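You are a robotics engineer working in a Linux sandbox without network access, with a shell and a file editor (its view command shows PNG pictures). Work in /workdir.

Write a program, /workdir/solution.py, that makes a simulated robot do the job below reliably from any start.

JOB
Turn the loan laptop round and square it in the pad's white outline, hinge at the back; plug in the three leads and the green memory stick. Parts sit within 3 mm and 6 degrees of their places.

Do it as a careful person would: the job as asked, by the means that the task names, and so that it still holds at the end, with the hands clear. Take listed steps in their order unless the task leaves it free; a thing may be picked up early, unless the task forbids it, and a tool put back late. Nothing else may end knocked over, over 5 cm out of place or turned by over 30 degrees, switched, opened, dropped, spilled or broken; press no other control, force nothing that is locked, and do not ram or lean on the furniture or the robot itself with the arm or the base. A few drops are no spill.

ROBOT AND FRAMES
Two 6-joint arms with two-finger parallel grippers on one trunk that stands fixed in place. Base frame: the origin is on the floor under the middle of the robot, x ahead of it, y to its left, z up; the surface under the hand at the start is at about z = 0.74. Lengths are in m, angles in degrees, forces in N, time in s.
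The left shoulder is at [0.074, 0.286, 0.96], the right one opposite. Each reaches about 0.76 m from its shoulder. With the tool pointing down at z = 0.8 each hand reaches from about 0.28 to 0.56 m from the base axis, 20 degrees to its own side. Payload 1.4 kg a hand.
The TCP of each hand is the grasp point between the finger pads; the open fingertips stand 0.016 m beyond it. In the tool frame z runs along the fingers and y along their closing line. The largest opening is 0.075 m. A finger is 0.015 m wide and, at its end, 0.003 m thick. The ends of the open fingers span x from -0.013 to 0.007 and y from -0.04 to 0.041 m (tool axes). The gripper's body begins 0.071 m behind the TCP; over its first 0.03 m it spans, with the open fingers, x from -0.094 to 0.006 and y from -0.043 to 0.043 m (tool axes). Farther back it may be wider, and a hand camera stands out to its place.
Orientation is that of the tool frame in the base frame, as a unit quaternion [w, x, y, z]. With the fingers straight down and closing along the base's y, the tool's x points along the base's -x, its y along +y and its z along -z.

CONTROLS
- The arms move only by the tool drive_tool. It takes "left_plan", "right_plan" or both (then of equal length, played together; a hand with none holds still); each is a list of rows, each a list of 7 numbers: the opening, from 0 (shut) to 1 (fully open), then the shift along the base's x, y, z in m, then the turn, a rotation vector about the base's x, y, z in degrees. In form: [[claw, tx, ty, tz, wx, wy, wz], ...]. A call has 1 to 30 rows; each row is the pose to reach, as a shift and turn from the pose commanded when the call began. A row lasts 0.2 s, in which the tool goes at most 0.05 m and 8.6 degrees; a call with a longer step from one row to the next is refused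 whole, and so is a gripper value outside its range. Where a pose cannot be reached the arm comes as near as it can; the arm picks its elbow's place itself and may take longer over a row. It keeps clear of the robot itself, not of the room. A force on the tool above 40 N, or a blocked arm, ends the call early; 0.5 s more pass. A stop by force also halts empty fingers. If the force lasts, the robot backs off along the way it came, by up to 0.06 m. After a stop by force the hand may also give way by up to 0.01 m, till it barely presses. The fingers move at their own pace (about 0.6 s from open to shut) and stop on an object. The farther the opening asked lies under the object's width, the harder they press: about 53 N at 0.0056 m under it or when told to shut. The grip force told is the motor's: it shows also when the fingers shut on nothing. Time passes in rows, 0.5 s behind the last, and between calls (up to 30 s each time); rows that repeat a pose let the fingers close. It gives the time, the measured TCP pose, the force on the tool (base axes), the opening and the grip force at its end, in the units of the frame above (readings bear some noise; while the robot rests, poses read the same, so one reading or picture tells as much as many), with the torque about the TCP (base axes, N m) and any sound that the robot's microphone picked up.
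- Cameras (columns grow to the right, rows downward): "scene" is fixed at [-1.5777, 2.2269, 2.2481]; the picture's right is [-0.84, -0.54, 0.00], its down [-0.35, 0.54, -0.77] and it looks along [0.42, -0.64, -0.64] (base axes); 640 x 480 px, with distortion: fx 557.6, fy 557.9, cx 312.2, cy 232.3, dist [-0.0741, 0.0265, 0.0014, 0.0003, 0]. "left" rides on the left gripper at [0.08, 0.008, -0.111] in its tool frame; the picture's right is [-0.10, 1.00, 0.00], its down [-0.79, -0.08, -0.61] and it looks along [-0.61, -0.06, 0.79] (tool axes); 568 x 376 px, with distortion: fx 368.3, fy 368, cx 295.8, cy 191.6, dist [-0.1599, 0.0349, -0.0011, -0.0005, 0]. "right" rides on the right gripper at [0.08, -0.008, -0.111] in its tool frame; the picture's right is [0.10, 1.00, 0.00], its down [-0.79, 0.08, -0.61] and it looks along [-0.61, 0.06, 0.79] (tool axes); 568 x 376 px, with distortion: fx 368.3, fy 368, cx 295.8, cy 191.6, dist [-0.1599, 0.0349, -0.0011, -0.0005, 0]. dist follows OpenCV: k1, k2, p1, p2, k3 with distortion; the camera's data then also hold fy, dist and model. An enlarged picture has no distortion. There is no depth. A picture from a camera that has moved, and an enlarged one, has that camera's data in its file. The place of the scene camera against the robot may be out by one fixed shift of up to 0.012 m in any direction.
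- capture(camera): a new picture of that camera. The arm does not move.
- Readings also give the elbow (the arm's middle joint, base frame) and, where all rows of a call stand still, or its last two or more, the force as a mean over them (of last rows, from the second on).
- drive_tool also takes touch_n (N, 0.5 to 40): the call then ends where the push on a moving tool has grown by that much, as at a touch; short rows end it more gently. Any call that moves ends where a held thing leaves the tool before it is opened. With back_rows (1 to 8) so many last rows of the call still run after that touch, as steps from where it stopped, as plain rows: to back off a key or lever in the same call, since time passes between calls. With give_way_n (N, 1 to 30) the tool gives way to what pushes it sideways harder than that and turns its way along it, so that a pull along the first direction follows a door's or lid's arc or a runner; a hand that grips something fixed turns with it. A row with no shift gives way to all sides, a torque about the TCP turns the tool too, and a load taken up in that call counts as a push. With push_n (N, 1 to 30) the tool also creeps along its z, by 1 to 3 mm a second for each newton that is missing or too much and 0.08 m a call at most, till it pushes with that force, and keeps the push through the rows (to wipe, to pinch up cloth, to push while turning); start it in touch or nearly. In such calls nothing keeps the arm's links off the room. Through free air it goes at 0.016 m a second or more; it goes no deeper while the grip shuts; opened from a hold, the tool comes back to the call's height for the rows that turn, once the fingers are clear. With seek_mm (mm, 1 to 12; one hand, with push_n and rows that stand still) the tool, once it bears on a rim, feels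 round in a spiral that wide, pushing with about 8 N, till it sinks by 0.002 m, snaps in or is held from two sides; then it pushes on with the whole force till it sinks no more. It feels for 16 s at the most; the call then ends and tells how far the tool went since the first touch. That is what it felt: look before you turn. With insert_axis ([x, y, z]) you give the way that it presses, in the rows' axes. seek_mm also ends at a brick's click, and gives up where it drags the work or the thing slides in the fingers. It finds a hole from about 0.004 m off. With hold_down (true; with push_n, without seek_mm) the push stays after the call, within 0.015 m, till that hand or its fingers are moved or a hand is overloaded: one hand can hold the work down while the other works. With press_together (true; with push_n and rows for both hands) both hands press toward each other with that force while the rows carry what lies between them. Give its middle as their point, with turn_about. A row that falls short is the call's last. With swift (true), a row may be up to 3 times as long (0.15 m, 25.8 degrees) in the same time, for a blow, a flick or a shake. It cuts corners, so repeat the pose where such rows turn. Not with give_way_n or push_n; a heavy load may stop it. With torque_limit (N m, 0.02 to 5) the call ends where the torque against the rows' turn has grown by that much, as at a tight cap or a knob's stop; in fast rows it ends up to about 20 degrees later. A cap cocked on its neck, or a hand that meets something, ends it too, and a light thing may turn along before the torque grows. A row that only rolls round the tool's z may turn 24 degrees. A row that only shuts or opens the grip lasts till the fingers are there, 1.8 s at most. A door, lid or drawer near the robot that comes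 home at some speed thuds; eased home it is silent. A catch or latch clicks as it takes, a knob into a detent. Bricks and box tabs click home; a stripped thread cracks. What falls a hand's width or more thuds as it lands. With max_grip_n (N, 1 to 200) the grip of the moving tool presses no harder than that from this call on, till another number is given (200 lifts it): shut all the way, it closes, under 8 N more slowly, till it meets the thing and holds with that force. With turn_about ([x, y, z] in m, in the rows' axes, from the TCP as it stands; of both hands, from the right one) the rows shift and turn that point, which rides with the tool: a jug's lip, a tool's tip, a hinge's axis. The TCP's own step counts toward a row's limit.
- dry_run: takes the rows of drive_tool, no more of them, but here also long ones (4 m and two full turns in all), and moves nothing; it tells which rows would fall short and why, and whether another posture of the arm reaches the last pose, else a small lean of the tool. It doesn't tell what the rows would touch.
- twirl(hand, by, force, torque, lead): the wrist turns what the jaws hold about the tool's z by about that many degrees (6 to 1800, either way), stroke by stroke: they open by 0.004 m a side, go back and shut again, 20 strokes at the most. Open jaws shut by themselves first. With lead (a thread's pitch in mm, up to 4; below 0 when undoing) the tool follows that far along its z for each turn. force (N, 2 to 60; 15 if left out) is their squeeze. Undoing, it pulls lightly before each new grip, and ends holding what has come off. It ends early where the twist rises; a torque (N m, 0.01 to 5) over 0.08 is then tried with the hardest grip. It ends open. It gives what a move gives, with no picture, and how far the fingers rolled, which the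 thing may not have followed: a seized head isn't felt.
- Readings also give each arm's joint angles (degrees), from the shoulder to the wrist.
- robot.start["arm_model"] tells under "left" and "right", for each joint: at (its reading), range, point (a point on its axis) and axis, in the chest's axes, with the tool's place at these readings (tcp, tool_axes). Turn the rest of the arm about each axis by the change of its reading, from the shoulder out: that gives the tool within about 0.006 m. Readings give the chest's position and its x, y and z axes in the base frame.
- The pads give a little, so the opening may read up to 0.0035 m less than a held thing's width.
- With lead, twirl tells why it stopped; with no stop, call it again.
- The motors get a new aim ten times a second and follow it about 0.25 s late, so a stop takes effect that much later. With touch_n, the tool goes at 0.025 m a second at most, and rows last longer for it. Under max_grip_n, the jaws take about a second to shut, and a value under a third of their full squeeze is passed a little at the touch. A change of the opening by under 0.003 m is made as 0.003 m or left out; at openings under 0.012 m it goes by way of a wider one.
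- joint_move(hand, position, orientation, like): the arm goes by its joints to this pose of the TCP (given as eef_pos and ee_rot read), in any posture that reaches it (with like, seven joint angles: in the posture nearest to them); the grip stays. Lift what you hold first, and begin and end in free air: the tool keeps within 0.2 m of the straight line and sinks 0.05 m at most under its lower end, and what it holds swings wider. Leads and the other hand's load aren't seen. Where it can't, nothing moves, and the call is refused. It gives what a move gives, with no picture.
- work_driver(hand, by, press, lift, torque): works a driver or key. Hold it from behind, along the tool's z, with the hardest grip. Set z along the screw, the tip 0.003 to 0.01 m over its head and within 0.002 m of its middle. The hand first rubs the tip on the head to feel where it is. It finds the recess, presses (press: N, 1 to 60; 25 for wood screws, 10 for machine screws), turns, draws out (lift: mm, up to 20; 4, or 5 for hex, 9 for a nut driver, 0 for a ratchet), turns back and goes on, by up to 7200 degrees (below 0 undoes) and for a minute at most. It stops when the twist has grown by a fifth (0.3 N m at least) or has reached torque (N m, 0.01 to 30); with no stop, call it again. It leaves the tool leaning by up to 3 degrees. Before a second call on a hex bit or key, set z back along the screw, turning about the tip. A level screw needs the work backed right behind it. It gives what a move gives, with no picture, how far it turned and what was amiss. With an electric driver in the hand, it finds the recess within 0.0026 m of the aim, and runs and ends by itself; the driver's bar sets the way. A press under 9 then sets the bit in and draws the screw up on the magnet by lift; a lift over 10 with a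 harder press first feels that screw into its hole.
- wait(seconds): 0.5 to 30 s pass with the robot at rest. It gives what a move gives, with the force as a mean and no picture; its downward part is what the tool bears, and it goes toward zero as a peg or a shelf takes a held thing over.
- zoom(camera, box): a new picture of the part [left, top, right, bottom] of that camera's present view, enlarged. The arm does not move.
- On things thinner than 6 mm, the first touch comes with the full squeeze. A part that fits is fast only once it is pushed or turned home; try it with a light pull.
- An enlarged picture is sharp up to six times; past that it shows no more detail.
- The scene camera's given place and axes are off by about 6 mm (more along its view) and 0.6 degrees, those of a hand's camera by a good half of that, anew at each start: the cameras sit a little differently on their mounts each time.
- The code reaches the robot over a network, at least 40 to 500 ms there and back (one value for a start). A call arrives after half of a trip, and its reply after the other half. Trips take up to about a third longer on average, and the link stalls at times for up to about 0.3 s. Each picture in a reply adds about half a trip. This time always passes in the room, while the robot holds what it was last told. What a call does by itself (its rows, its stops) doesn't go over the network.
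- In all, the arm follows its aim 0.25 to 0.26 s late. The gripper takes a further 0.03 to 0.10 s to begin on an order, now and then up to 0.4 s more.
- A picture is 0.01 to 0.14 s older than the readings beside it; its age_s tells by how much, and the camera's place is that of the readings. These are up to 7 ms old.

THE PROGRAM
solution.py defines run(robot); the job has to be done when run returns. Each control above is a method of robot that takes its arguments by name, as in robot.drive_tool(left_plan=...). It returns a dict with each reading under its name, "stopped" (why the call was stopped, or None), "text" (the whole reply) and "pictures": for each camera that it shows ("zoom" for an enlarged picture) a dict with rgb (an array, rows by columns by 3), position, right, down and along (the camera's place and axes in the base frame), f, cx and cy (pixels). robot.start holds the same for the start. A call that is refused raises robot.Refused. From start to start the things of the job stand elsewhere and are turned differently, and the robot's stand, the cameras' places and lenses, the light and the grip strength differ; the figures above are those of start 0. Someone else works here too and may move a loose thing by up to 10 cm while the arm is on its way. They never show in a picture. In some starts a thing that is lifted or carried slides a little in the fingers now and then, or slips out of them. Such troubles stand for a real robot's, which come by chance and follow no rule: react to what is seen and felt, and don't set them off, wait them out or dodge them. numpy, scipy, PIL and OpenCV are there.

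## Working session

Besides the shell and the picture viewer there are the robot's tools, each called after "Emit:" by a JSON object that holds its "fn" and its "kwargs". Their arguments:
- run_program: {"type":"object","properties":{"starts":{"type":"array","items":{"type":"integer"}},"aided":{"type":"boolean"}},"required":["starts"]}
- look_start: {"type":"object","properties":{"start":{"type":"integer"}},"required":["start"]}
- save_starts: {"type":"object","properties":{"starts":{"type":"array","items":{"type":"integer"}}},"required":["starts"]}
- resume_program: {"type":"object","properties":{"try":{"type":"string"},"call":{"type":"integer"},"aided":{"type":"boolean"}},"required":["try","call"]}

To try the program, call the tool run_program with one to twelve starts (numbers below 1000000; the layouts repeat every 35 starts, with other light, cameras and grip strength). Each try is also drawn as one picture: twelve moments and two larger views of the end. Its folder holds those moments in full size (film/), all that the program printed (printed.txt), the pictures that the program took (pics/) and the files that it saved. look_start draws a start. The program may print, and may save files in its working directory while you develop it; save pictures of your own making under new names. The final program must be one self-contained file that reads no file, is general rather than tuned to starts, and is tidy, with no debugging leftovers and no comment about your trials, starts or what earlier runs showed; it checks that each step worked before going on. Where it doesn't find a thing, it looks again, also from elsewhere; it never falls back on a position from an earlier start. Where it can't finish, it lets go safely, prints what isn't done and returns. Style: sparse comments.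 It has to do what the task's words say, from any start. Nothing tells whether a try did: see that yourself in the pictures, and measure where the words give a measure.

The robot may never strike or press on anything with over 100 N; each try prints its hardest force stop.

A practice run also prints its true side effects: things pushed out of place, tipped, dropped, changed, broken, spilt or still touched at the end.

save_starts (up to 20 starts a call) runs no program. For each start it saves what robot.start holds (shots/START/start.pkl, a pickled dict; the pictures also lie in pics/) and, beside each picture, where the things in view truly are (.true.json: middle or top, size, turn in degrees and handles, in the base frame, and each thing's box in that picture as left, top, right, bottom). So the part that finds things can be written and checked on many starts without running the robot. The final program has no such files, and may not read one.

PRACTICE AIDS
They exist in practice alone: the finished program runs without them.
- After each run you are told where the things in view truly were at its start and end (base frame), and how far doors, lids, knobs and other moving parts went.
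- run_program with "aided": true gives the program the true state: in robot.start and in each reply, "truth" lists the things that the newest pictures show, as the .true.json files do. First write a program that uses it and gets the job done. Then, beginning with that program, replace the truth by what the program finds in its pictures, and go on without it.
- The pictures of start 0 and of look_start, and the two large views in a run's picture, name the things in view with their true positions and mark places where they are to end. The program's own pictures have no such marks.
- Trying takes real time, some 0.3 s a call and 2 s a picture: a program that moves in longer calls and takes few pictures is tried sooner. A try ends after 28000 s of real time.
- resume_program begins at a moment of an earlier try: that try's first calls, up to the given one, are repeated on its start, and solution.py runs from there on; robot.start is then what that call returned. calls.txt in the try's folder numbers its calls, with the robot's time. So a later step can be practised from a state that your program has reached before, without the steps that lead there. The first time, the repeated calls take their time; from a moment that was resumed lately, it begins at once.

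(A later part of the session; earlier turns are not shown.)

```bash
cd /workdir && ls && wc -l src/*.py && cat src/a_arm.py
```

```text
__pycache__
build
pics
py
runs
shots
solution.py
src
start0
tools
view
  197 src/a_arm.py
  372 src/b_view.py
  157 src/c_world.py
  113 src/d_look.py
  839 total
"""Square the loan laptop in the pad's outline, then plug in its three leads and the memory stick.

Places are in the pad's frame (origin in the middle of the outline, x to the back) unless named otherwise.
"""
import copy
import itertools

import cv2
import numpy as np
from scipy.ndimage import gaussian_filter1d, map_coordinates
from scipy.spatial.transform import Rotation

DEG = np.pi / 180
EX, EY, EZ = np.eye(3)
DOWN = np.diag([-1.0, 1.0, -1.0])
norm = np.linalg.norm

OPENING = 0.075
FINGERTIP = 0.016
STIFFNESS = np.array([80.0, 80.0, 80.0, 10.0, 10.0, 10.0])
LAG_UP = np.array([0.4, 1.1, 0.7, 0.75, 0.7, 0.6]) * DEG
LAG_DOWN = np.array([0.4, 1.55, 0.7, 0.75, 0.7, 0.6]) * DEG


class Trouble(Exception):
    """A step did not work."""


def rmat(v):
    return Rotation.from_rotvec(v).as_matrix()


def rvec(R):
    return Rotation.from_matrix(R).as_rotvec()


def skew(a):
    return np.array([[0, -a[2], a[1]], [a[2], 0, -a[0]], [-a[1], a[0], 0]])


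def about(axis, angle):
    K = skew(axis)
    return np.eye(3) + np.sin(angle) * K + (1 - np.cos(angle)) * K @ K


def rz(angle):
    return about(EZ, angle)


def wrap(angle):
    return (angle + np.pi) % (2 * np.pi) - np.pi


def unit(v):
    return v / (norm(v, axis=-1, keepdims=True) + 1e-12)


class Arm:
    """One soft arm, commanded joint by joint: q is where it reads, aim is what it was last told."""

    def __init__(self, robot, hand):
        self.robot, self.hand = robot, hand
        self.side = 1 if hand == 'left' else -1
        model, chest = robot.start['arm_model'][hand], np.array(robot.start['chest position'])
        self.used = [i for i, a in enumerate(model['axis']) if norm(a) > 0.5]
        self.zero = np.array(model['at'])[self.used] * DEG
        self.limits = np.array(model['range'])[self.used] * DEG
        self.points = np.array(model['point'])[self.used] + chest
        self.axes = unit(np.array(model['axis'])[self.used])
        self.tcp = np.array(model['tcp']) + chest
        self.tool = rmat(rvec(np.array(model['tool_axes']).T))
        tcp, R, _, P = self.chain(np.array([0, 0, 90, 90, 90, 0]) * DEG)
        self.shoulder, self.upper, self.fore = P[1], P[2] - P[1], P[3] - P[2]
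        self.drop = P[3, 2] - P[4, 2]
        self.wrist = (np.array([P[3, 0], P[3, 1], P[4, 2]]) - tcp) @ R
        self.read(robot.start)
        self.aim, self.claw = self.q.copy(), min(1.0, self.gap / OPENING)

    def chain(self, q):
        """Base-frame TCP, tool axes, Jacobian and joint places."""
        R, t, axes, points = np.eye(3), np.zeros(3), [], []
        for axis, point, angle in zip(self.axes, self.points, q - self.zero):
            axes.append(R @ axis)
            points.append(R @ point + t)
            turn = about(axis, angle)
            t, R = t + R @ (point - turn @ point), R @ turn
        tcp, axes, points = R @ self.tcp + t, np.array(axes), np.array(points)
        return tcp, R @ self.tool, np.vstack([np.cross(axes, tcp - points).T, axes.T]), points

    def solve(self, p, R):
        """Joint angles for base-frame poses, and their least distance from a limit (below 0: out of reach)."""
        w = p + R @ self.wrist - self.points[0]
        heading = np.arctan2(w[..., 1], w[..., 0])
        out = np.stack([np.cos(heading), np.sin(heading), 0 * heading], -1)
        across = np.cross(EZ, out)
        z = R[..., 2]
        pitch = np.arctan2((z * out).sum(-1), z[..., 2]) % (2 * np.pi)
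        r = norm(w[..., :2], axis=-1) - (self.shoulder - self.points[0])[0] - self.drop * np.sin(pitch)
        h = w[..., 2] + (self.points[0] - self.shoulder)[2] - self.drop * np.cos(pitch)
        a, b = norm(self.upper), norm(self.fore)
        cos = (r * r + h * h - a * a - b * b) / (2 * a * b)
        bend = np.arccos(np.clip(cos, -1, 1))
        lift = np.arctan2(r, h) - np.arctan2(b * np.sin(bend), a + b * np.cos(bend))
        elbow = bend + np.arctan2(self.fore[2], self.fore[0])
        hinge = np.cos(pitch)[..., None] * out - np.sin(pitch)[..., None] * EZ
        roll = np.arctan2((R[..., 1] * hinge).sum(-1), (R[..., 0] * hinge).sum(-1))
        lean = np.arcsin(np.clip((z * across).sum(-1), -1, 1))
        q = np.stack([-self.side * heading, lift, elbow, pitch - lift - elbow,
                      np.pi / 2 + self.side * lean, self.side * roll], -1)
        margin = np.minimum(q - self.limits[:, 0], self.limits[:, 1] - q).min(-1)
        return q, np.minimum(margin, np.where(cos < 1, bend - 15 * DEG, -cos))

    def read(self, reply):
        q = np.array(reply[self.hand + '_joint angles'])[self.used] * DEG
        tcp, R, J, _ = self.chain(q)
        told = Rotation.from_quat(np.roll(reply[self.hand + '_ee_rot'], -1)).as_matrix()
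        weight = np.repeat([1 / 1e-4, 1 / 1.2e-3], 3)
        error = np.r_[reply[self.hand + '_eef_pos'] - tcp, rvec(told @ R.T)] * weight
        J = J * weight[:, None]
        self.q = q + np.linalg.solve(J.T @ J + np.eye(6) / 7e-4 ** 2, J.T @ error)
        self.gap = reply[self.hand + '_finger_gap']
        self.force = np.array(reply[self.hand + '_wrist_force'])

    def rows(self, aims):
        p0, R0 = self.chain(self.aim)[:2]
        poses = [self.chain(aim)[:2] for aim in aims]
        return [[self.claw, *map(float, p - p0), *map(float, rvec(R @ R0.T) / DEG)] for p, R in poses]

    def ramp(self, goal, least=1, start=None, pace=1.0):
        start = self.aim if start is None else start
        p0, R0 = self.chain(start)[:2]
        p, R, J, _ = self.chain(goal)
        speed = np.maximum(np.abs(J @ (goal - start)), np.abs(self.chain(start)[2] @ (goal - start)))
        n = max(least, int(np.ceil(max(norm(speed[:3]) / 0.035, norm(speed[3:]) / (7 * DEG)) / pace)))
        return [start + (goal - start) * k / n for k in range(1, n + 1)]

    def load(self, force, q=None):
        """The lead that the aim needs for the fingertips to press with this force."""
        _, R, J, _ = self.chain(self.q if q is None else q)
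        return J.T @ np.r_[force, np.cross(FINGERTIP * R[:, 2], force)] / STIFFNESS

    def toward(self, q, share=0.85):
        """The aim that brings the joints to q against their friction."""
        gap = q - self.q
        return q + share * np.where(gap > 0, LAG_UP, -LAG_DOWN) * (np.abs(gap) > 0.05 * DEG)


class Body:
    """Both arms, and the calls that move them."""

    def __init__(self, robot):
        self.robot = robot
        self.left, self.right = self.arms = [Arm(robot, hand) for hand in ('left', 'right')]
        self.reply = robot.start

    def take(self, reply):
        self.reply = reply
        for arm in self.arms:
            arm.read(reply)

    def anchor(self, arm, q):
        """Go to q by an absolute move, after which the aim is known."""
        p, R = arm.chain(q)[:2]
        like = np.zeros(7)
        like[arm.used] = q / DEG
        turn = np.roll(Rotation.from_matrix(R).as_quat(), 1)
        self.take(self.robot.joint_move(hand=arm.hand, position=p.tolist(), orientation=turn.tolist(),
                                        like=like.tolist()))
        arm.aim = q.copy()

    def play(self, plans, hold=0):
        """Play lists of aims for one arm or both."""
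        length = max(map(len, plans.values())) + hold
        plans = {arm: aims + aims[-1:] * (length - len(aims)) for arm, aims in plans.items()}
        for k in range(0, length, 30):
            self.take(self.robot.drive_tool(**{arm.hand + '_plan': arm.rows(aims[k:k + 30])
                                               for arm, aims in plans.items()}))
            for arm, aims in plans.items():
                arm.aim = aims[k:k + 30][-1].copy()
            why = self.reply['stopped'] or next((key for key in self.reply if 'out of reach' in key), None)
            if why:
                for arm in plans:
                    self.take(self.robot.drive_tool(**{arm.hand + '_plan': [[arm.claw, 0, 0, 0.02, 0, 0, 0]]}))
                    self.anchor(arm, np.clip(arm.q, arm.limits[:, 0] + DEG, arm.limits[:, 1] - DEG))
                raise Trouble(f'a move ended early: {why}')

    def go(self, arm, *path, hold=2, pace=1.0):
        aims = [arm.aim]
        for q in path[:-1]:
            aims += arm.ramp(q, start=aims[-1], pace=pace)
        gap = path[-1] - (path[-2] if len(path) > 1 else arm.q)
        last = path[-1] + 0.85 * np.where(gap > 0, LAG_UP, -LAG_DOWN) * np.minimum(np.abs(gap) / (0.3 * DEG), 1)
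        self.play({arm: aims[1:] + arm.ramp(last, start=aims[-1], pace=pace)}, hold)

    def grip(self, arm, width, hold=3):
        arm.claw = width / OPENING
        self.play({arm: [arm.aim]}, hold)
```

```bash
cd /workdir && cat src/b_view.py
```

```text
PAD_LOW, PAD_HIGH = np.array([-0.18, -0.225]), np.array([0.24, 0.375])
OUTLINE = np.array([0.116, 0.167])
HALF = np.array([0.11, 0.161])
LID, FEET, FILLET = 0.0265, 0.0028, 0.004
TABLE = -0.001


def disk(r):
    return cv2.getStructuringElement(cv2.MORPH_ELLIPSE, (2 * r + 1, 2 * r + 1))


def finger_mask(hand, claw, shape):
    c = claw
    near = [(293 - 93 * c, 148 + 4 * c), (298 - 86 * c, 170), (298 - 86 * c, 376), (150 - 40 * c, 376),
            (195 - 133 * c, 300), (272 - 95 * c, 195)]
    far = [(297 + 96 * c, 148 - 8 * c), (292 + 98 * c, 170), (300 + 112 * c, 376), (420 + 100 * c, 376),
           (402 + 158 * c, 320), (385 + 135 * c, 272 - 17 * c), (315 + 105 * c, 192 - 22 * c)]
    mask = np.zeros(shape, np.uint8)
    for outline in (np.array(near, float), np.array(far, float)):
        if hand == 'right':
            outline[:, 0] = 588 - outline[:, 0]
        cv2.fillPoly(mask, [outline.round().astype(np.int32)], 1)
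    mask[318:, int(130 - 130 * c):int(490 + 80 * c)] = 1
    return cv2.dilate(mask, disk(15)) > 0


class View:
    """A hand camera's picture; p and R are the camera's place in the pad's frame."""

    def __init__(self, picture, arm, whole=None):
        self.arm, self.q = arm, arm.q.copy()
        self.rgb = picture['rgb'].astype(np.float32)
        self.f = np.array([picture['f'], picture.get('fy', picture['f'])])
        self.c = np.array([picture['cx'], picture['cy']])
        self.dist = np.array(picture.get('dist', np.zeros(5)), float)
        tcp, R = arm.chain(arm.q)[:2]
        self.mount = R.T @ (picture['position'] - tcp)
        self.mount_axes = R.T @ rmat(rvec(np.column_stack([picture[k] for k in ('right', 'down', 'along')])))
        self.p, self.R = np.zeros(3), np.eye(3)
        shape = self.rgb.shape[:2]
        if whole is None:
            self.free = ~finger_mask(arm.hand, min(1.0, arm.gap / OPENING), shape)
        else:
            grid = np.stack(np.meshgrid(np.arange(shape[1]), np.arange(shape[0])), -1)
            self.free = whole.inside(whole.free, whole.pixels(self.rays(grid)))
        self.free[:3] = self.free[-3:] = self.free[:, :3] = self.free[:, -3:] = False
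        self.soft = cv2.GaussianBlur(self.rgb, (0, 0), 1.2) + 1
        self.hue = np.log(self.soft[..., 2] / self.soft[..., 0])
        lit = self.free & (self.soft[..., 1] > 20)
        self.grey_hue, self.pad_hue = self.hues(self.hue[lit]) if whole is None else (whole.grey_hue, whole.pad_hue)
        self.blue = lit & (self.hue > (self.grey_hue + self.pad_hue) / 2 + 0.04) & (self.hue < self.pad_hue + 0.3)
        self.warm = self.rgb[..., 0] - self.rgb[..., 2] * np.exp(-self.pad_hue)
        self.lum = self.rgb.mean(2)
        self.level = np.median(self.lum[self.blue]) if self.blue.sum() > 500 else 0.5 * np.median(self.lum[lit])
        self.yellow = self.rgb[..., 0] - self.rgb[..., 2] * np.exp(-self.grey_hue)
        self.tint = self.level * np.log((self.rgb[..., 0] + 3) / (self.rgb[..., 2] + 3))

    @staticmethod
    def hues(hue):
        """Blue-to-red ratios (as logarithms) of the grey things and of the pad."""
        split, grey, pad = -0.03, -0.27, 0.21
        for _ in range(4):
            low, high = hue[(hue < split) & (hue > split - 0.45)], hue[(hue > split) & (hue < split + 0.45)]
            if len(low) > 2000:
                grey = np.median(low)
            pad = np.median(high) if len(high) > 2000 else grey + 0.48
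            split = np.clip((grey + pad) / 2, -0.2, 0.15)
        return grey, pad

    def pixels(self, Q):
        z = np.maximum(Q[..., 2], 1e-3)
        x, y = Q[..., 0] / z, Q[..., 1] / z
        k1, k2, p1, p2, k3 = self.dist
        r2 = np.minimum(x * x + y * y, 2.0)
        k = 1 + r2 * (k1 + r2 * (k2 + r2 * k3))
        return np.stack([x * k + 2 * p1 * x * y + p2 * (r2 + 2 * x * x),
                         y * k + p1 * (r2 + 2 * y * y) + 2 * p2 * x * y], -1) * self.f + self.c

    def project(self, P):
        return self.pixels((P - self.p) @ self.R)

    def rays(self, uv):
        d = (np.asarray(uv, float) - self.c) / self.f
        x, y = d[..., 0], d[..., 1]
        k1, k2, p1, p2, k3 = self.dist
        for _ in range(10 if self.dist.any() else 0):
            r2 = x * x + y * y
            k = 1 + r2 * (k1 + r2 * (k2 + r2 * k3))
            x, y = ((d[..., 0] - 2 * p1 * x * y - p2 * (r2 + 2 * x * x)) / k,
                    (d[..., 1] - p1 * (r2 + 2 * y * y) - 2 * p2 * x * y) / k)
        return np.stack([x, y, np.ones_like(x)], -1)

    def behind(self, P, z=0.0):
        """Where the lines of sight through P reach the height z."""
        return self.p + (P - self.p) * ((z - self.p[2]) / np.minimum(P[..., 2] - self.p[2], -1e-3))[..., None]

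    @staticmethod
    def sample(image, uv):
        return map_coordinates(image, [uv[..., 1], uv[..., 0]], order=1, cval=0.0)

    @staticmethod
    def inside(mask, uv):
        u, (h, w) = np.round(uv).astype(int), mask.shape
        ok = (u[..., 0] >= 0) & (u[..., 0] < w) & (u[..., 1] >= 0) & (u[..., 1] < h)
        return ok & mask[u[..., 1].clip(0, h - 1), u[..., 0].clip(0, w - 1)]

    def shows(self, P):
        return self.inside(self.free, self.project(P)) & ((P - self.p) @ self.R[:, 2] > 0.03)

    def cover(self, a, b, radius):
        """Rule out the part of the picture that a rod from a to b hides."""
        mask = np.zeros(self.free.shape, np.uint8)
        for P in np.linspace(a, b, 12):
            Q = (P - self.p) @ self.R
            if Q[2] > 0.03 and norm(Q[:2]) < 1.6 * Q[2]:
                cv2.circle(mask, tuple(int(u) for u in self.pixels(Q)), int(self.f[0] * radius / Q[2]), 1, -1)
        self.free &= mask == 0
        self.blue &= self.free

    def across(self, P, T, N):
        """Pixels of edge points, the directions along and across the edge, and pixels per metre across."""
        uv = self.project(P)
        along = unit(self.project(P + 1e-4 * T) - uv)
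        normal = along[:, ::-1] * [1, -1]
        scale = ((self.project(P + 1e-4 * N) - uv) * normal).sum(1) / 1e-4
        return uv, along, normal * np.where(scale < 0, -1, 1)[:, None], np.abs(scale)

    def profiles(self, image, uv, along, normal, reach):
        steps = np.arange(-2 * reach - 20, 2 * reach + 21) / 2
        S = uv[:, None] + steps[None, :, None] * normal[:, None]
        return steps, sum(self.sample(image, S + j * along[:, None]) for j in range(-2, 3)) / 5

    def probe(self, P, T, N, image, reach, ridge=False):
        """The strongest falling edge (or bright ridge) across each model point."""
        uv, along, normal, scale = self.across(P, T, N)
        steps, profile = self.profiles(image, uv, along, normal, reach)
        if ridge:
            response, width = np.zeros_like(profile), 0.0018 * scale
            for low, high, sigma in ((-1, 1.6, 2.6), (1.6, 2.6, 4.2), (2.6, 3.8, 6.4), (3.8, np.inf, 9.0)):
                i = (width > low) & (width <= high)
                response[i] = -2 * sigma ** 2 * gaussian_filter1d(profile[i], sigma, order=2, mode='nearest')
        else:
            response = -5.5 * gaussian_filter1d(profile, 2.2, order=1, mode='nearest')
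        offset, strength = peaks(steps, response, reach)
        hit = uv + offset[:, None] * normal
        strength *= self.inside(self.free, hit + 3 * normal) & self.inside(self.free, hit - 3 * normal)
        return hit, normal, scale, strength


def peaks(steps, response, reach):
    """Place and height of each row's best peak within reach; the height is 0 where there is none."""
    weight = np.where(np.abs(steps) <= reach, 1 - 0.4 * (steps / reach) ** 2, 0)
    i, row = (response * weight).argmax(1).clip(1, len(steps) - 2), np.arange(len(response))
    for _ in range(2):
        here = response[row, i]
        i = (i + (response[row, i + 1] > here) * 1 - (response[row, i - 1] > here) * 1).clip(1, len(steps) - 2)
    a, b, c = response[row, i - 1], response[row, i], response[row, i + 1]
    offset = steps[i] + 0.25 * (c - a) / np.maximum(2 * b - a - c, 1e-6)
    found = (b >= a) & (b >= c) & (np.abs(offset) < reach)
    return np.where(found, offset, 0), np.where(found, b, 0)


def edge(a, b, normal, step):
    """Points, tangents and outward normals along a straight edge."""
    a, b = np.array(a, float), np.array(b, float)
    n = max(2, int(norm(b - a) / step))
    return np.stack([a + (b - a) * ((np.arange(n) + 0.5) / n)[:, None], np.tile(unit(b - a), (n, 1)),
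                     np.tile(np.array(normal, float), (n, 1))])


def frame(low, high, margin, step):
    (x0, y0), (x1, y1), m = low, high, margin
    return np.hstack([edge((x0, y0 + m, 0), (x0, y1 - m, 0), -EX, step), edge((x1, y0 + m, 0), (x1, y1 - m, 0), EX, step),
                      edge((x0 + m, y0, 0), (x1 - m, y0, 0), -EY, step), edge((x0 + m, y1, 0), (x1 - m, y1, 0), EY, step)])


PAD_EDGE = frame(PAD_LOW, PAD_HIGH, 0.01, 0.007)
PAD_LINE = frame(-OUTLINE, OUTLINE, 0.012, 0.005)
LABEL_EDGE = frame((-0.09, -0.14), (-0.06, -0.07), 0.003, 0.005) + np.array([LID * EZ, 0 * EZ, 0 * EZ])[:, None]
HINGE_EDGE = edge((0.1046, -0.115, LID - 0.0012), (0.1046, 0.115, LID - 0.0012), EX, 0.007)
RIM, LINE, TOP, HINGE, LABEL, FOOT = range(6)


def from_laptop(pose, P):
    return P @ rz(pose[2]).T + [pose[0], pose[1], 0]


def to_laptop(pose, P):
    return (P - [pose[0], pose[1], 0]) @ rz(pose[2])


def on_pad(P, margin=0.0):
    return ((P[..., :2] > PAD_LOW + margin) & (P[..., :2] < PAD_HIGH - margin)).all(-1)


def near_line(view, P, pixels):
    return np.abs((np.abs(P[:, :2]) - OUTLINE).max(1)) < 0.0025 + pixels * norm(P - view.p, axis=1) / view.f[0]


def hidden_by_laptop(view, P, pose, margin=0.003):
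    Q = to_laptop(pose, P)
    d = to_laptop(pose, view.p) - Q
    d[np.abs(d) < 1e-9] = 1e-9
    a, b = (np.r_[-HALF - margin, -0.01] - Q) / d, (np.r_[HALF + margin, LID] - Q) / d
    return np.maximum(np.minimum(a, b).max(-1), 0) < np.maximum(a, b).min(-1)


def laptop_edges(camera):
    """The shut laptop's edges, by kind, for a camera at this place in the laptop's frame."""
    a = np.linspace(0, np.pi / 2, 8)
    section = np.vstack([[0, FEET], np.column_stack([FILLET * (np.cos(a) - 1), LID + FILLET * (np.sin(a) - 1)])])
    edges = [(HINGE, HINGE_EDGE), (LABEL, LABEL_EDGE)]
    for axis, sign in ((0, -1), (0, 1), (1, -1), (1, 1)):
        out, along, span = sign * np.eye(3)[axis], np.eye(3)[1 - axis], HALF[1 - axis] - 0.011
        i = ((HALF[axis] + section[:, 0] - camera @ out) / (camera[2] - section[:, 1])).argmax()
        middle = out * (HALF[axis] + section[i, 0]) + section[i, 1] * EZ
        beside_hinge = (axis, sign) == (0, 1) and i > 0
        for u0, u1 in ((-span, -0.13), (0.13, span)) if beside_hinge else ((-span, span),):
            edges.append((TOP if i else FOOT, edge(middle + u0 * along, middle + u1 * along, out, 0.005)))
    return edges


def marks_in_view(view, pose):
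    """The edges that this view should show: kind, points in their own frame, and in the pad's with their directions."""
    for kind, (P, T, N) in [(RIM, PAD_EDGE), (LINE, PAD_LINE)] + laptop_edges(to_laptop(pose, view.p)):
        W, group = P, (np.abs(N[:, 1]) > 0.5) + 2 * (kind > LINE)
        if kind > LINE:
            W, T, N = from_laptop(pose, P), T @ rz(pose[2]).T, N @ rz(pose[2]).T
        seen = view.shows(W)
        if kind <= LINE:
            seen &= ~hidden_by_laptop(view, W, pose)
        elif kind in (TOP, FOOT):
            ground = view.behind(W)
            seen &= on_pad(ground, 0.008) & ~near_line(view, ground + 0.002 * N, 4)
        yield kind, group[seen], P[seen], W[seen], T[seen], N[seen]


def match_marks(view, pose, reach):
    """Pair the edges with the picture. Groups: the pad's edges across x and y, then the laptop's."""
    parts = []
    for kind, group, P, W, T, N in marks_in_view(view, pose):
        image, least = {RIM: (view.warm, 0.2), LINE: (view.lum, 0.25), TOP: (view.warm, 0.12), FOOT: (view.tint, 0.1),
                        HINGE: (view.lum, 0.25), LABEL: (view.yellow, 0.2)}[kind]
        hit, normal, scale, strength = view.probe(W, T, -N if kind == RIM else N, image, reach, kind == LINE)
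        found = strength > least * view.level
        if kind == LINE:
            aside = (0.003 * scale + 4)[:, None] * normal
            found &= view.inside(view.blue, hit + aside) | view.inside(view.blue, hit - aside)
        elif kind == HINGE:
            found &= view.sample(view.lum, hit + 2 * normal) < 0.65 * view.sample(view.lum, hit - 4 * normal)
            found &= ~view.inside(view.blue, hit - 4 * normal)
        elif kind != LABEL:
            found &= view.inside(view.blue, hit + 4.5 * normal)
        if kind in (TOP, FOOT):
            found &= ~near_line(view, view.behind(view.p + view.rays(hit) @ view.R.T), 2)
        parts.append((P, hit, normal, found, np.full(len(P), kind), group))
    return [np.concatenate(column) for column in zip(*parts)]


def pad_guesses(view, span, tilt):
    """Camera poses round the present one that explain the blue pad and its white line, best first."""
    blue = cv2.morphologyEx(view.blue.astype(np.uint8), cv2.MORPH_OPEN, disk(1))
    _, labels, stats, _ = cv2.connectedComponentsWithStats(blue)
    blue = (stats[:, 4] > 150)[labels] & (labels > 0)
    if blue.sum() < 2000:
        return []
    full = cv2.morphologyEx(blue.astype(np.uint8), cv2.MORPH_CLOSE, disk(8))
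    red = cv2.GaussianBlur(view.rgb[..., 0], (0, 0), 0.8)
    ridge = cv2.morphologyEx(red, cv2.MORPH_TOPHAT, disk(8))
    clear = cv2.erode(view.free.astype(np.uint8), disk(5), borderValue=0) > 0

    def pick(mask, count):
        y, x = np.nonzero(mask)
        return np.column_stack([x, y])[np.linspace(0, len(x) - 1, min(count, len(x))).astype(int)]

    line = pick((full > 0) & (ridge > 0.45 * (red - ridge) + 8) & view.free, 200)
    rim, inner = pick((full > cv2.erode(full, disk(1))) & clear, 300), pick(blue, 200)
    gy, gx = np.gradient(cv2.GaussianBlur(full.astype(np.float32), (0, 0), 2.5))
    out = -unit(np.column_stack([gx[rim[:, 1], rim[:, 0]], gy[rim[:, 1], rim[:, 0]]]))
    rays, cuts, rows = view.rays(np.vstack([line, rim, inner])), np.cumsum([len(line), len(rim)]), np.arange(len(rim))

    def flat(rays, x):
        r, p = rays @ (rmat(x[3:]) @ view.R).T, view.p + x[:3]
        return p[:2] + r[:, :2] * p[2] / np.maximum(-r[:, 2:], 0.05)

    at, aside, beyond = (flat(view.rays(rim + d), np.zeros(6)) for d in (0, out[:, ::-1] * [1, -1], out))
    normal = unit(aside - at)[:, ::-1] * [1, -1]
    normal *= np.sign((normal * (beyond - at)).sum(1))[:, None]
    axis = np.abs(normal).argmax(1)
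    side, square = np.where(normal[rows, axis] > 0, PAD_HIGH[axis], PAD_LOW[axis]), np.abs(normal).max(1) > 0.92

    def misses(x, shift=np.zeros(2)):
        on_line, on_rim, within = (g + shift[..., None, :] for g in np.split(flat(rays, x), cuts))
        d = np.abs(on_line) - OUTLINE
        past = np.maximum(PAD_LOW - on_rim, on_rim - PAD_HIGH)[..., rows, 1 - axis] > 0.03
        return (np.where(d.max(-1) > 0, norm(np.maximum(d, 0), axis=-1), d.max(-1)),
                np.where(square & ~past, on_rim[..., rows, axis] - side, 1.0),
                np.maximum(np.maximum(PAD_LOW - within, within - PAD_HIGH).max(-1), 0))

    def score(d, scale):
        a, b, c = (1 / (1 + (e / scale) ** 2) for e in d)
        return 1.5 * a.sum(-1) + b.sum(-1) + 3 * (c - 1).sum(-1)

    steps = np.arange(-span, span + 1e-6, 0.02)
    shifts = np.stack(np.meshgrid(steps, steps), -1).reshape(-1, 2)
    sigma, guesses = np.array([span, span, 0.012, tilt, tilt, tilt]), []
    for turn in np.vstack([np.zeros(3), tilt * np.eye(3), -tilt * np.eye(3)]):
        scores = score(misses(np.r_[0, 0, 0, turn], shifts), 0.02)
        for _ in range(2):
            x = np.r_[shifts[scores.argmax()], 0, turn]
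            scores[norm(shifts - x[:2], axis=1) < 0.05] = -np.inf
            for scale in (0.025, 0.02, 0.015, 0.01, 0.007, 0.005, 0.004, 0.003):
                r, J = linearise(lambda y: np.concatenate(misses(y)), x, 1e-5)
                w = 0.05 / (1 + (r / scale) ** 2) ** 2 / scale ** 2 * (np.abs(J).max(1) < 50)
                x = x - np.linalg.solve(J.T @ (J * w[:, None]) + np.diag(sigma ** -2), J.T @ (w * r) + x / sigma ** 2)
            guesses.append((score(misses(x), 0.004) - 3 * ((x / sigma)[2:] ** 2).sum(), x))
    best = []
    for _, x in sorted(guesses, key=lambda guess: -guess[0]):
        if all(norm(x[:3] - other[:3]) + 0.4 * norm(x[3:] - other[3:]) > 0.015 for other in best):
            best.append(x)
    return best[:3]


def linearise(function, x, step=1e-6):
    r = function(x)
    return r, np.column_stack([(function(x + step * e) - r) / step for e in np.eye(len(x))])


def laptop_guesses(view):
    """Poses (but for half a turn) at which the laptop would hide what is missing of the blue, best first."""
    cell, n = 0.004, 225
    steps = (np.arange(n) - n // 2) * cell
    middle = (PAD_LOW + PAD_HIGH) / 2
    P = np.stack(np.broadcast_arrays(middle[0] + steps[None], middle[1] + steps[:, None], LID / 2), -1)
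    uv, seen = view.project(P), view.shows(P)
    blue = view.inside(cv2.morphologyEx(view.blue.astype(np.uint8), cv2.MORPH_CLOSE, disk(4)) > 0, uv) & seen
    evidence = ((seen & ~blue & on_pad(view.behind(P), 0.01)) - 1.5 * blue).astype(np.float32)
    found = []
    for angle in np.arange(0, 180, 2.5):
        M = cv2.getRotationMatrix2D((n // 2, n // 2), angle, 1)
        turned = cv2.warpAffine(evidence, M, (n, n))
        inner, outer = (cv2.boxFilter(turned, -1, tuple(int(k) * 2 + 1 for k in (HALF + m) / cell), normalize=False,
                                      borderType=cv2.BORDER_CONSTANT) for m in (0.004, 0.03))
        _, top, _, at = cv2.minMaxLoc(1.5 * inner - 0.5 * outer)
        place = middle + (cv2.invertAffineTransform(M) @ [*at, 1] - n // 2) * cell
        found.append((top, np.r_[place, angle * DEG]))
    best = []
    for top, pose in sorted(found, key=lambda item: -item[0]):
        if top > 300 and all(abs(wrap(2 * (pose[2] - other[2]))) > 20 * DEG for other in best):
            best.append(pose)
    return best[:2]


def fingertip_pixel(view, guess):
    """The end of a dark finger against a plain, bright ground near this pixel, or None."""
    u, v = np.round(guess).astype(int)
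    patch = cv2.GaussianBlur(view.lum, (0, 0), 0.8)[v - 30:v + 30, u - 30:u + 30]
    dark, ground = np.percentile(patch[-8:], 12), np.median(patch[:10])
    share = np.clip((ground - patch) / max(ground - dark, 1), 0, 1)
    _, labels = cv2.connectedComponents((share > 0.5).astype(np.uint8))
    finger = labels == labels[-4, share[-4].argmax()]
    top = finger.any(1).argmax()
    if ground < 1.6 * dark or not 6 < top < 46:
        return None
    columns, width = np.nonzero(finger[top:top + 5])[1], finger[top + 10].sum()
    if not 6 < width < 24 or share[top - 6:top - 3].mean() > 0.15 or np.ptp(columns) > 16:
        return None
    column = int(round(columns.mean()))
    row = top + 3.5 - share[top - 4:top + 4, max(column - 1, 0):column + 2].mean(1).sum()
    return np.array([u - 30 + columns.mean(), v - 30 + row])
```

```bash
cd /workdir && cat src/c_world.py src/d_look.py
```

```text
class World:
    """A Kalman filter over the pad's place, the laptop's pose and the errors of both arms and their cameras."""

    ORIGIN, YAW, LAPTOP = slice(0, 3), 3, slice(4, 7)
    PLAY = 0.13 * DEG

    def __init__(self, body):
        per_arm = np.r_[np.array([0.8, 0.8, 0.8, 2.2, 2.2, 2.8]) * DEG, [self.PLAY] * 6,
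                        np.array([0.05, 0.05, 0.2, 0.2]) * DEG, [0.0028] * 3, [0.25 * DEG] * 3]
        self.P = np.diag(np.r_[0.15, 0.15, 0.002, 0.5 * DEG, 0.1, 0.1, 1.0, per_arm, per_arm] ** 2)
        self.x = np.zeros(len(self.P))
        self.x[self.ORIGIN] = 0.42, 0.145, 0.741
        self.at = {body.left: 7, body.right: 7 + len(per_arm)}
        for at in self.at.values():
            self.x[at + 12:at + 16] = np.array([0.03, 0.03, 0.3, 0.3]) * DEG
        self.seen_at = {arm: arm.q.copy() for arm in body.arms}
        self.found = False

    @property
    def laptop(self):
        return np.r_[self.x[4:6], wrap(self.x[6])]

    @staticmethod
    def sag(arm, q):
        """How each flex term turns the joints under the arm's own weight."""
        tcp, R, J, P = arm.chain(q)
        masses = ((P[1] + P[2]) / 2, 10), ((P[2] + P[3]) / 2, 8), ((P[3] + P[4]) / 2, 4), (tcp + R @ [0.03, 0, -0.11], 9)
        torque = [sum(weight * np.cross(EZ, p - P[j]) @ J[3:, j] for p, weight in masses[j - 1:]) for j in range(1, 5)]
        return np.vstack([np.zeros(4), np.diag(torque), np.zeros(4)])

    def offsets(self, arm, q):
        x = self.x[self.at[arm]:]
        return x[:6] + x[6:12] + self.sag(arm, q) @ x[12:16]

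    def to_pad(self, p):
        return (p - self.x[self.ORIGIN]) @ rz(self.x[self.YAW])

    def to_base(self, p):
        return p @ rz(self.x[self.YAW]).T + self.x[self.ORIGIN]

    def tool(self, arm, q=None):
        """Where the tool truly is when the joints read q."""
        q = arm.q if q is None else q
        p, R = arm.chain(q + self.offsets(arm, q))[:2]
        return self.to_pad(p), rz(-self.x[self.YAW]) @ R

    def tip(self, arm):
        p, R = self.tool(arm)
        return p + FINGERTIP * R[:, 2]

    def joints(self, arm, p, R):
        """The readings that put the tool at this pose, and their margin to the limits."""
        q, margin = arm.solve(self.to_base(p), rz(self.x[self.YAW]) @ R)
        q = q - self.offsets(arm, q)
        return q, min(margin, (q - arm.limits[:, 0]).min(), (arm.limits[:, 1] - q).min())

    def place_camera(self, view):
        """Set the view's pose from the state; gives how camera and laptop depend on the state."""
        arm, at = view.arm, self.at[view.arm]
        tcp, R, J, _ = arm.chain(view.q + self.offsets(arm, view.q))
        lever, back = R @ (view.mount + self.x[at + 16:at + 19]), rz(-self.x[self.YAW])
        view.p, view.R = self.to_pad(tcp + lever), back @ R @ rmat(self.x[at + 19:at + 22]) @ view.mount_axes
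        J = np.vstack([back @ (J[:3] - skew(lever) @ J[3:]), back @ J[3:]])
        H = np.zeros((9, len(self.x)))
        H[:3, :3], H[:6, 3], H[6:, self.LAPTOP] = -back, np.r_[np.cross(view.p, EZ), -EZ], np.eye(3)
        H[:6, at:at + 16] = np.hstack([J, J, J @ self.sag(arm, view.q)])
        H[:3, at + 16:at + 19] = H[3:6, at + 19:at + 22] = back @ R
        return H

    def moved(self, arm):
        """Let the joints' play drift with the way that they have gone since the last picture."""
        keep = 0.97 * np.exp(-norm(arm.q - self.seen_at[arm]) / (25 * DEG))
        i = np.arange(6, 12) + self.at[arm]
        self.x[i] *= keep
        self.P[i] *= keep
        self.P[:, i] *= keep
        self.P[i, i] += (1 - keep ** 2) * self.PLAY ** 2
        self.seen_at[arm] = arm.q.copy()

    def expect_laptop(self, pose, spread):
        """Take the laptop to be at this pose, give or take so many metres."""
        self.x[self.LAPTOP] = pose
        self.P[self.LAPTOP] = self.P[:, self.LAPTOP] = 0
        self.P[self.LAPTOP, self.LAPTOP] = np.diag([1, 1, 40]) * spread ** 2

    def align(self, view, start):
        """Fit camera and laptop to the picture's edges; gives the new state and how well it fits."""
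        H = self.place_camera(view)
        S = H @ self.P @ H.T + 1e-10 * np.eye(9)
        prior, p0, R0, pose0, x = np.linalg.inv(S), view.p, view.R, self.laptop, np.r_[start, 0, 0, 0]
        for reach in (14, 10, 6, 4, 3):
            view.p, view.R = p0 + x[:3], rmat(x[3:6]) @ R0
            P, hit, normal, found, kind, group = match_marks(view, pose0 + x[6:], reach)
            found &= (np.bincount(group[found], minlength=4) >= 5)[group]

            def misses(y):
                W = np.where(kind[:, None] > LINE, from_laptop(pose0 + y[6:], P), P)
                return ((view.pixels((W - p0 - y[:3]) @ rmat(y[3:6]) @ R0) - hit) * normal).sum(1)

            for _ in range(3):
                r, J = linearise(misses, x)
                scale = reach / 3.5
                w = np.where(kind == FOOT, 0.05, 0.2) * found / (1 + (r / scale) ** 2) ** 2 / scale ** 2
                info = J.T @ (J * w[:, None]) + prior
                x = x - np.linalg.solve(info, J.T @ (w * r) + prior @ x)
        good, after, gain = found & (np.abs(r) < 1.6), np.linalg.inv(info), self.P @ H.T @ prior
        hits, due = (np.bincount(group[part], minlength=4) for part in (good, good | (kind != FOOT)))
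        sound = x @ prior @ x < 70 and (hits + 4 > 0.6 * due).all() and hits.sum() > 0.7 * due.sum()
        return dict(x=self.x + gain @ x, P=self.P - gain @ (S - after) @ gain.T, sound=sound, pad=hits[:2].sum(),
                    laptop=hits[2:].sum(), score=2 * hits.sum() - due.sum(), both=hits[2:].min() >= 6)

    def accept(self, view, fit):
        self.x, self.P = fit['x'], (fit['P'] + fit['P'].T) / 2
        self.place_camera(view)

    def spread(self):
        """How unsure the laptop's corners are, in metres."""
        return np.sqrt(np.diag(self.P)[self.LAPTOP] @ [1, 1, 0.03])

    def observe(self, view, other):
        """Take in a picture; tells whether it agrees with the state that comes of it."""
        self.moved(view.arm)
        H = self.place_camera(view)
        tcp, R, _, P = other.chain(other.q)
        for a, b, radius in ((P[2], P[3], 0.05), (P[3], tcp - 0.09 * R[:, 2], 0.07), (tcp - 0.06 * R[:, 2], tcp, 0.04),
                             (tcp + R @ [0.08, 0, -0.11], tcp + R @ [-0.06, 0, -0.09], 0.05)):
            view.cover(self.to_pad(a), self.to_pad(b), radius)
        starts = [np.zeros(6)]
        if (H @ self.P @ H.T)[3:6, 3:6].trace() > (1.2 * DEG) ** 2:
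            starts += pad_guesses(view, 0.03 if self.found else 0.2, 2.5 * DEG)
        if self.found:
            self.P[self.LAPTOP, self.LAPTOP] += np.diag([1, 1, 40]) * 0.0003 ** 2
            fit = max((self.align(view, start) for start in starts), key=lambda fit: fit['score'])
            if fit['sound'] and fit['pad'] + fit['laptop'] > (20 if len(starts) == 1 else 70):
                self.accept(view, fit)
                return True
        x, P, fits = self.x.copy(), self.P.copy(), []
        for start in starts:
            self.place_camera(view)
            view.p, view.R = view.p + start[:3], rmat(start[3:]) @ view.R
            for pose in [x[self.LAPTOP]] * self.found + laptop_guesses(view):
                for turn in (0, np.pi):
                    self.expect_laptop(pose + [0, 0, turn], 0.015 if self.found else 0.02)
                    fits.append(self.align(view, start))
        self.x, self.P = x, P
        self.place_camera(view)
        fits.sort(key=lambda fit: -fit['score'])
        if not (fits and fits[0]['sound'] and fits[0]['both'] and fits[0]['pad'] > 30 and fits[0]['laptop'] > 35):
            return False
        for rival in fits[1:]:
            if abs(wrap(rival['x'][6] - fits[0]['x'][6])) > 0.5 and rival['score'] > fits[0]['score'] - 20:
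                return False
        self.accept(view, fits[0])
        self.found = True
        return True


def facing(heading, tilt=0.0, roll=0.0):
    """Tool axes: the camera looks toward heading, the fingers lean that way by tilt and to its left by roll."""
    return rz(heading) @ about(EX, roll) @ about(EY, -tilt) @ DOWN


class Eyes:
    """Takes pictures and keeps the world up to date with them."""

    REST = np.array([0.24, 0.44, 0.93])
    FIRST_LOOKS = ((0.27, 0.2, 1.0), (0.27, 0.08, 0.97), (0.27, 0.33, 0.98), (0.33, 0.2, 0.97), (0.24, 0.14, 0.93))
    RIGHT_LOOKS = ((-0.14, -0.17, 0.21, 35), (-0.1, -0.22, 0.2, 60), (-0.17, -0.1, 0.18, 15), (-0.2, -0.2, 0.16, 35))

    def __init__(self, body, world):
        self.body, self.world = body, world
        self.last = {arm: View(body.robot.start['pictures'][arm.hand], arm) for arm in body.arms}

    def other(self, arm):
        return self.body.right if arm is self.body.left else self.body.left

    def resting(self, arm):
        return arm.solve(self.REST * [1, arm.side, 1], DOWN)[0]

    def look(self, arm):
        """A picture from where the hand is; its 'sound' tells whether it could be made sense of."""
        view = self.last[arm] = View(self.body.robot.capture(camera=arm.hand)['pictures'][arm.hand], arm)
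        view.sound = self.world.observe(view, self.other(arm))
        return view

    def close_up(self, view, P, half_width):
        """An enlarged picture round the point P."""
        (h, w), uv = view.lum.shape, view.project(P)
        half = np.clip(half_width * view.f[0] / ((P - view.p) @ view.R[:, 2]), w / 12, w / 4) * np.array([1, h / w])
        middle = np.clip(uv, half, [w, h] - half)
        box = [int(round(u)) for u in np.r_[middle - half, middle + half]]
        zoom = View(self.body.robot.zoom(camera=view.arm.hand, box=box)['pictures']['zoom'], view.arm, view)
        self.world.place_camera(zoom)
        return zoom

    def viewpoints(self, arm):
        """Joint angles from which this hand would see the laptop, best first."""
        world, pose, found = self.world, self.world.laptop, []
        view = copy.copy(self.last[arm])
        view.free = ~finger_mask(arm.hand, arm.claw, view.free.shape)
        away = world.tool(self.other(arm))[0]
        for dx, dy, z, turn, tilt in itertools.product((-0.2, -0.13, -0.06), np.arange(-0.4, 0.41, 0.1),
                                                       (0.16, 0.22), (-0.3, 0.3), (0, -0.35)):
            p = np.array([pose[0] + dx, pose[1] + dy, z])
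            R = facing(np.arctan2(-dy, 0.04 - dx) + turn, tilt)
            q, margin = world.joints(arm, p, R)
            base = world.to_base(p)
            if margin < 5 * DEG or base[0] < 0.22 or arm.side * base[1] < -0.12 or norm((p - away)[:2]) < 0.3:
                continue
            view.p, view.R = p + R @ view.mount, R @ view.mount_axes
            worth = np.ones(4)
            for kind, group, _, W, _, _ in marks_in_view(view, pose):
                weight = (0.2 if kind == FOOT else 1) * (0.35 / norm(W - view.p, axis=1)) ** 2
                worth += np.bincount(group, np.minimum(weight, 1.5), 4)
            found.append((np.array([0.7, 0.7, 1, 1]) @ (1 / worth) + 0.01 * norm(q - arm.q), q))
        return [q for _, q in sorted(found, key=lambda item: item[0])]

    def travel(self, arm, q, floor=0.07):
        """Go to q, keeping the fingertips above floor on the way."""
        world, path = self.world, []
        for end in (arm.q, q):
            p, R = world.tool(arm, end)
            rise = floor - p[2] - FINGERTIP * R[2, 2]
            path += [world.joints(arm, p + rise * EZ, R)[0]] if rise > 0.005 else [] if end is arm.q else [None]
        self.body.go(arm, *[step for step in path if step is not None], q)

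    def rest(self, arm):
        if norm(arm.q - self.resting(arm)) > 10 * DEG:
            self.travel(arm, self.resting(arm))

    def begin(self):
        """Bring both hands to known places and find the pad and the laptop."""
        body, world = self.body, self.world
        for arm in (body.right, body.left):
            body.anchor(arm, self.resting(arm))
            arm.claw = 0.0
        body.play({arm: [arm.aim] for arm in body.arms}, hold=3)
        for p in self.FIRST_LOOKS:
            body.go(body.left, body.left.solve(np.array(p), DOWN)[0])
            if self.look(body.left).sound:
                break
        else:
            raise Trouble('the pad and the laptop were not found')
        self.rest(body.left)
        for x, y, z, heading in self.RIGHT_LOOKS:
            p = np.array([max(x, 0.24 - world.x[0]), min(y, 0.08 - world.x[1]), z])
            q, margin = world.joints(body.right, p, facing(heading * DEG))
            if margin > 2 * DEG:
                body.go(body.right, q)
                if self.look(body.right).sound:
                    return
        raise Trouble('the right hand could not find the pad')

    def survey(self, arm, spread=0.002):
        """Look from as many places as it takes to be this sure of the laptop."""
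        tried = []
        for _ in range(6):
            fresh = [q for q in self.viewpoints(arm) if all(norm(q - old) > 30 * DEG for old in tried)]
            if not fresh:
                break
            tried.append(fresh[0])
            self.travel(arm, fresh[0])
            sound = self.look(arm).sound
            if sound and self.world.spread() < spread:
                return
            if not sound and len(tried) > 1:
                self.world.expect_laptop(self.world.laptop, 0.015)
        raise Trouble('the laptop could not be seen well enough')
```

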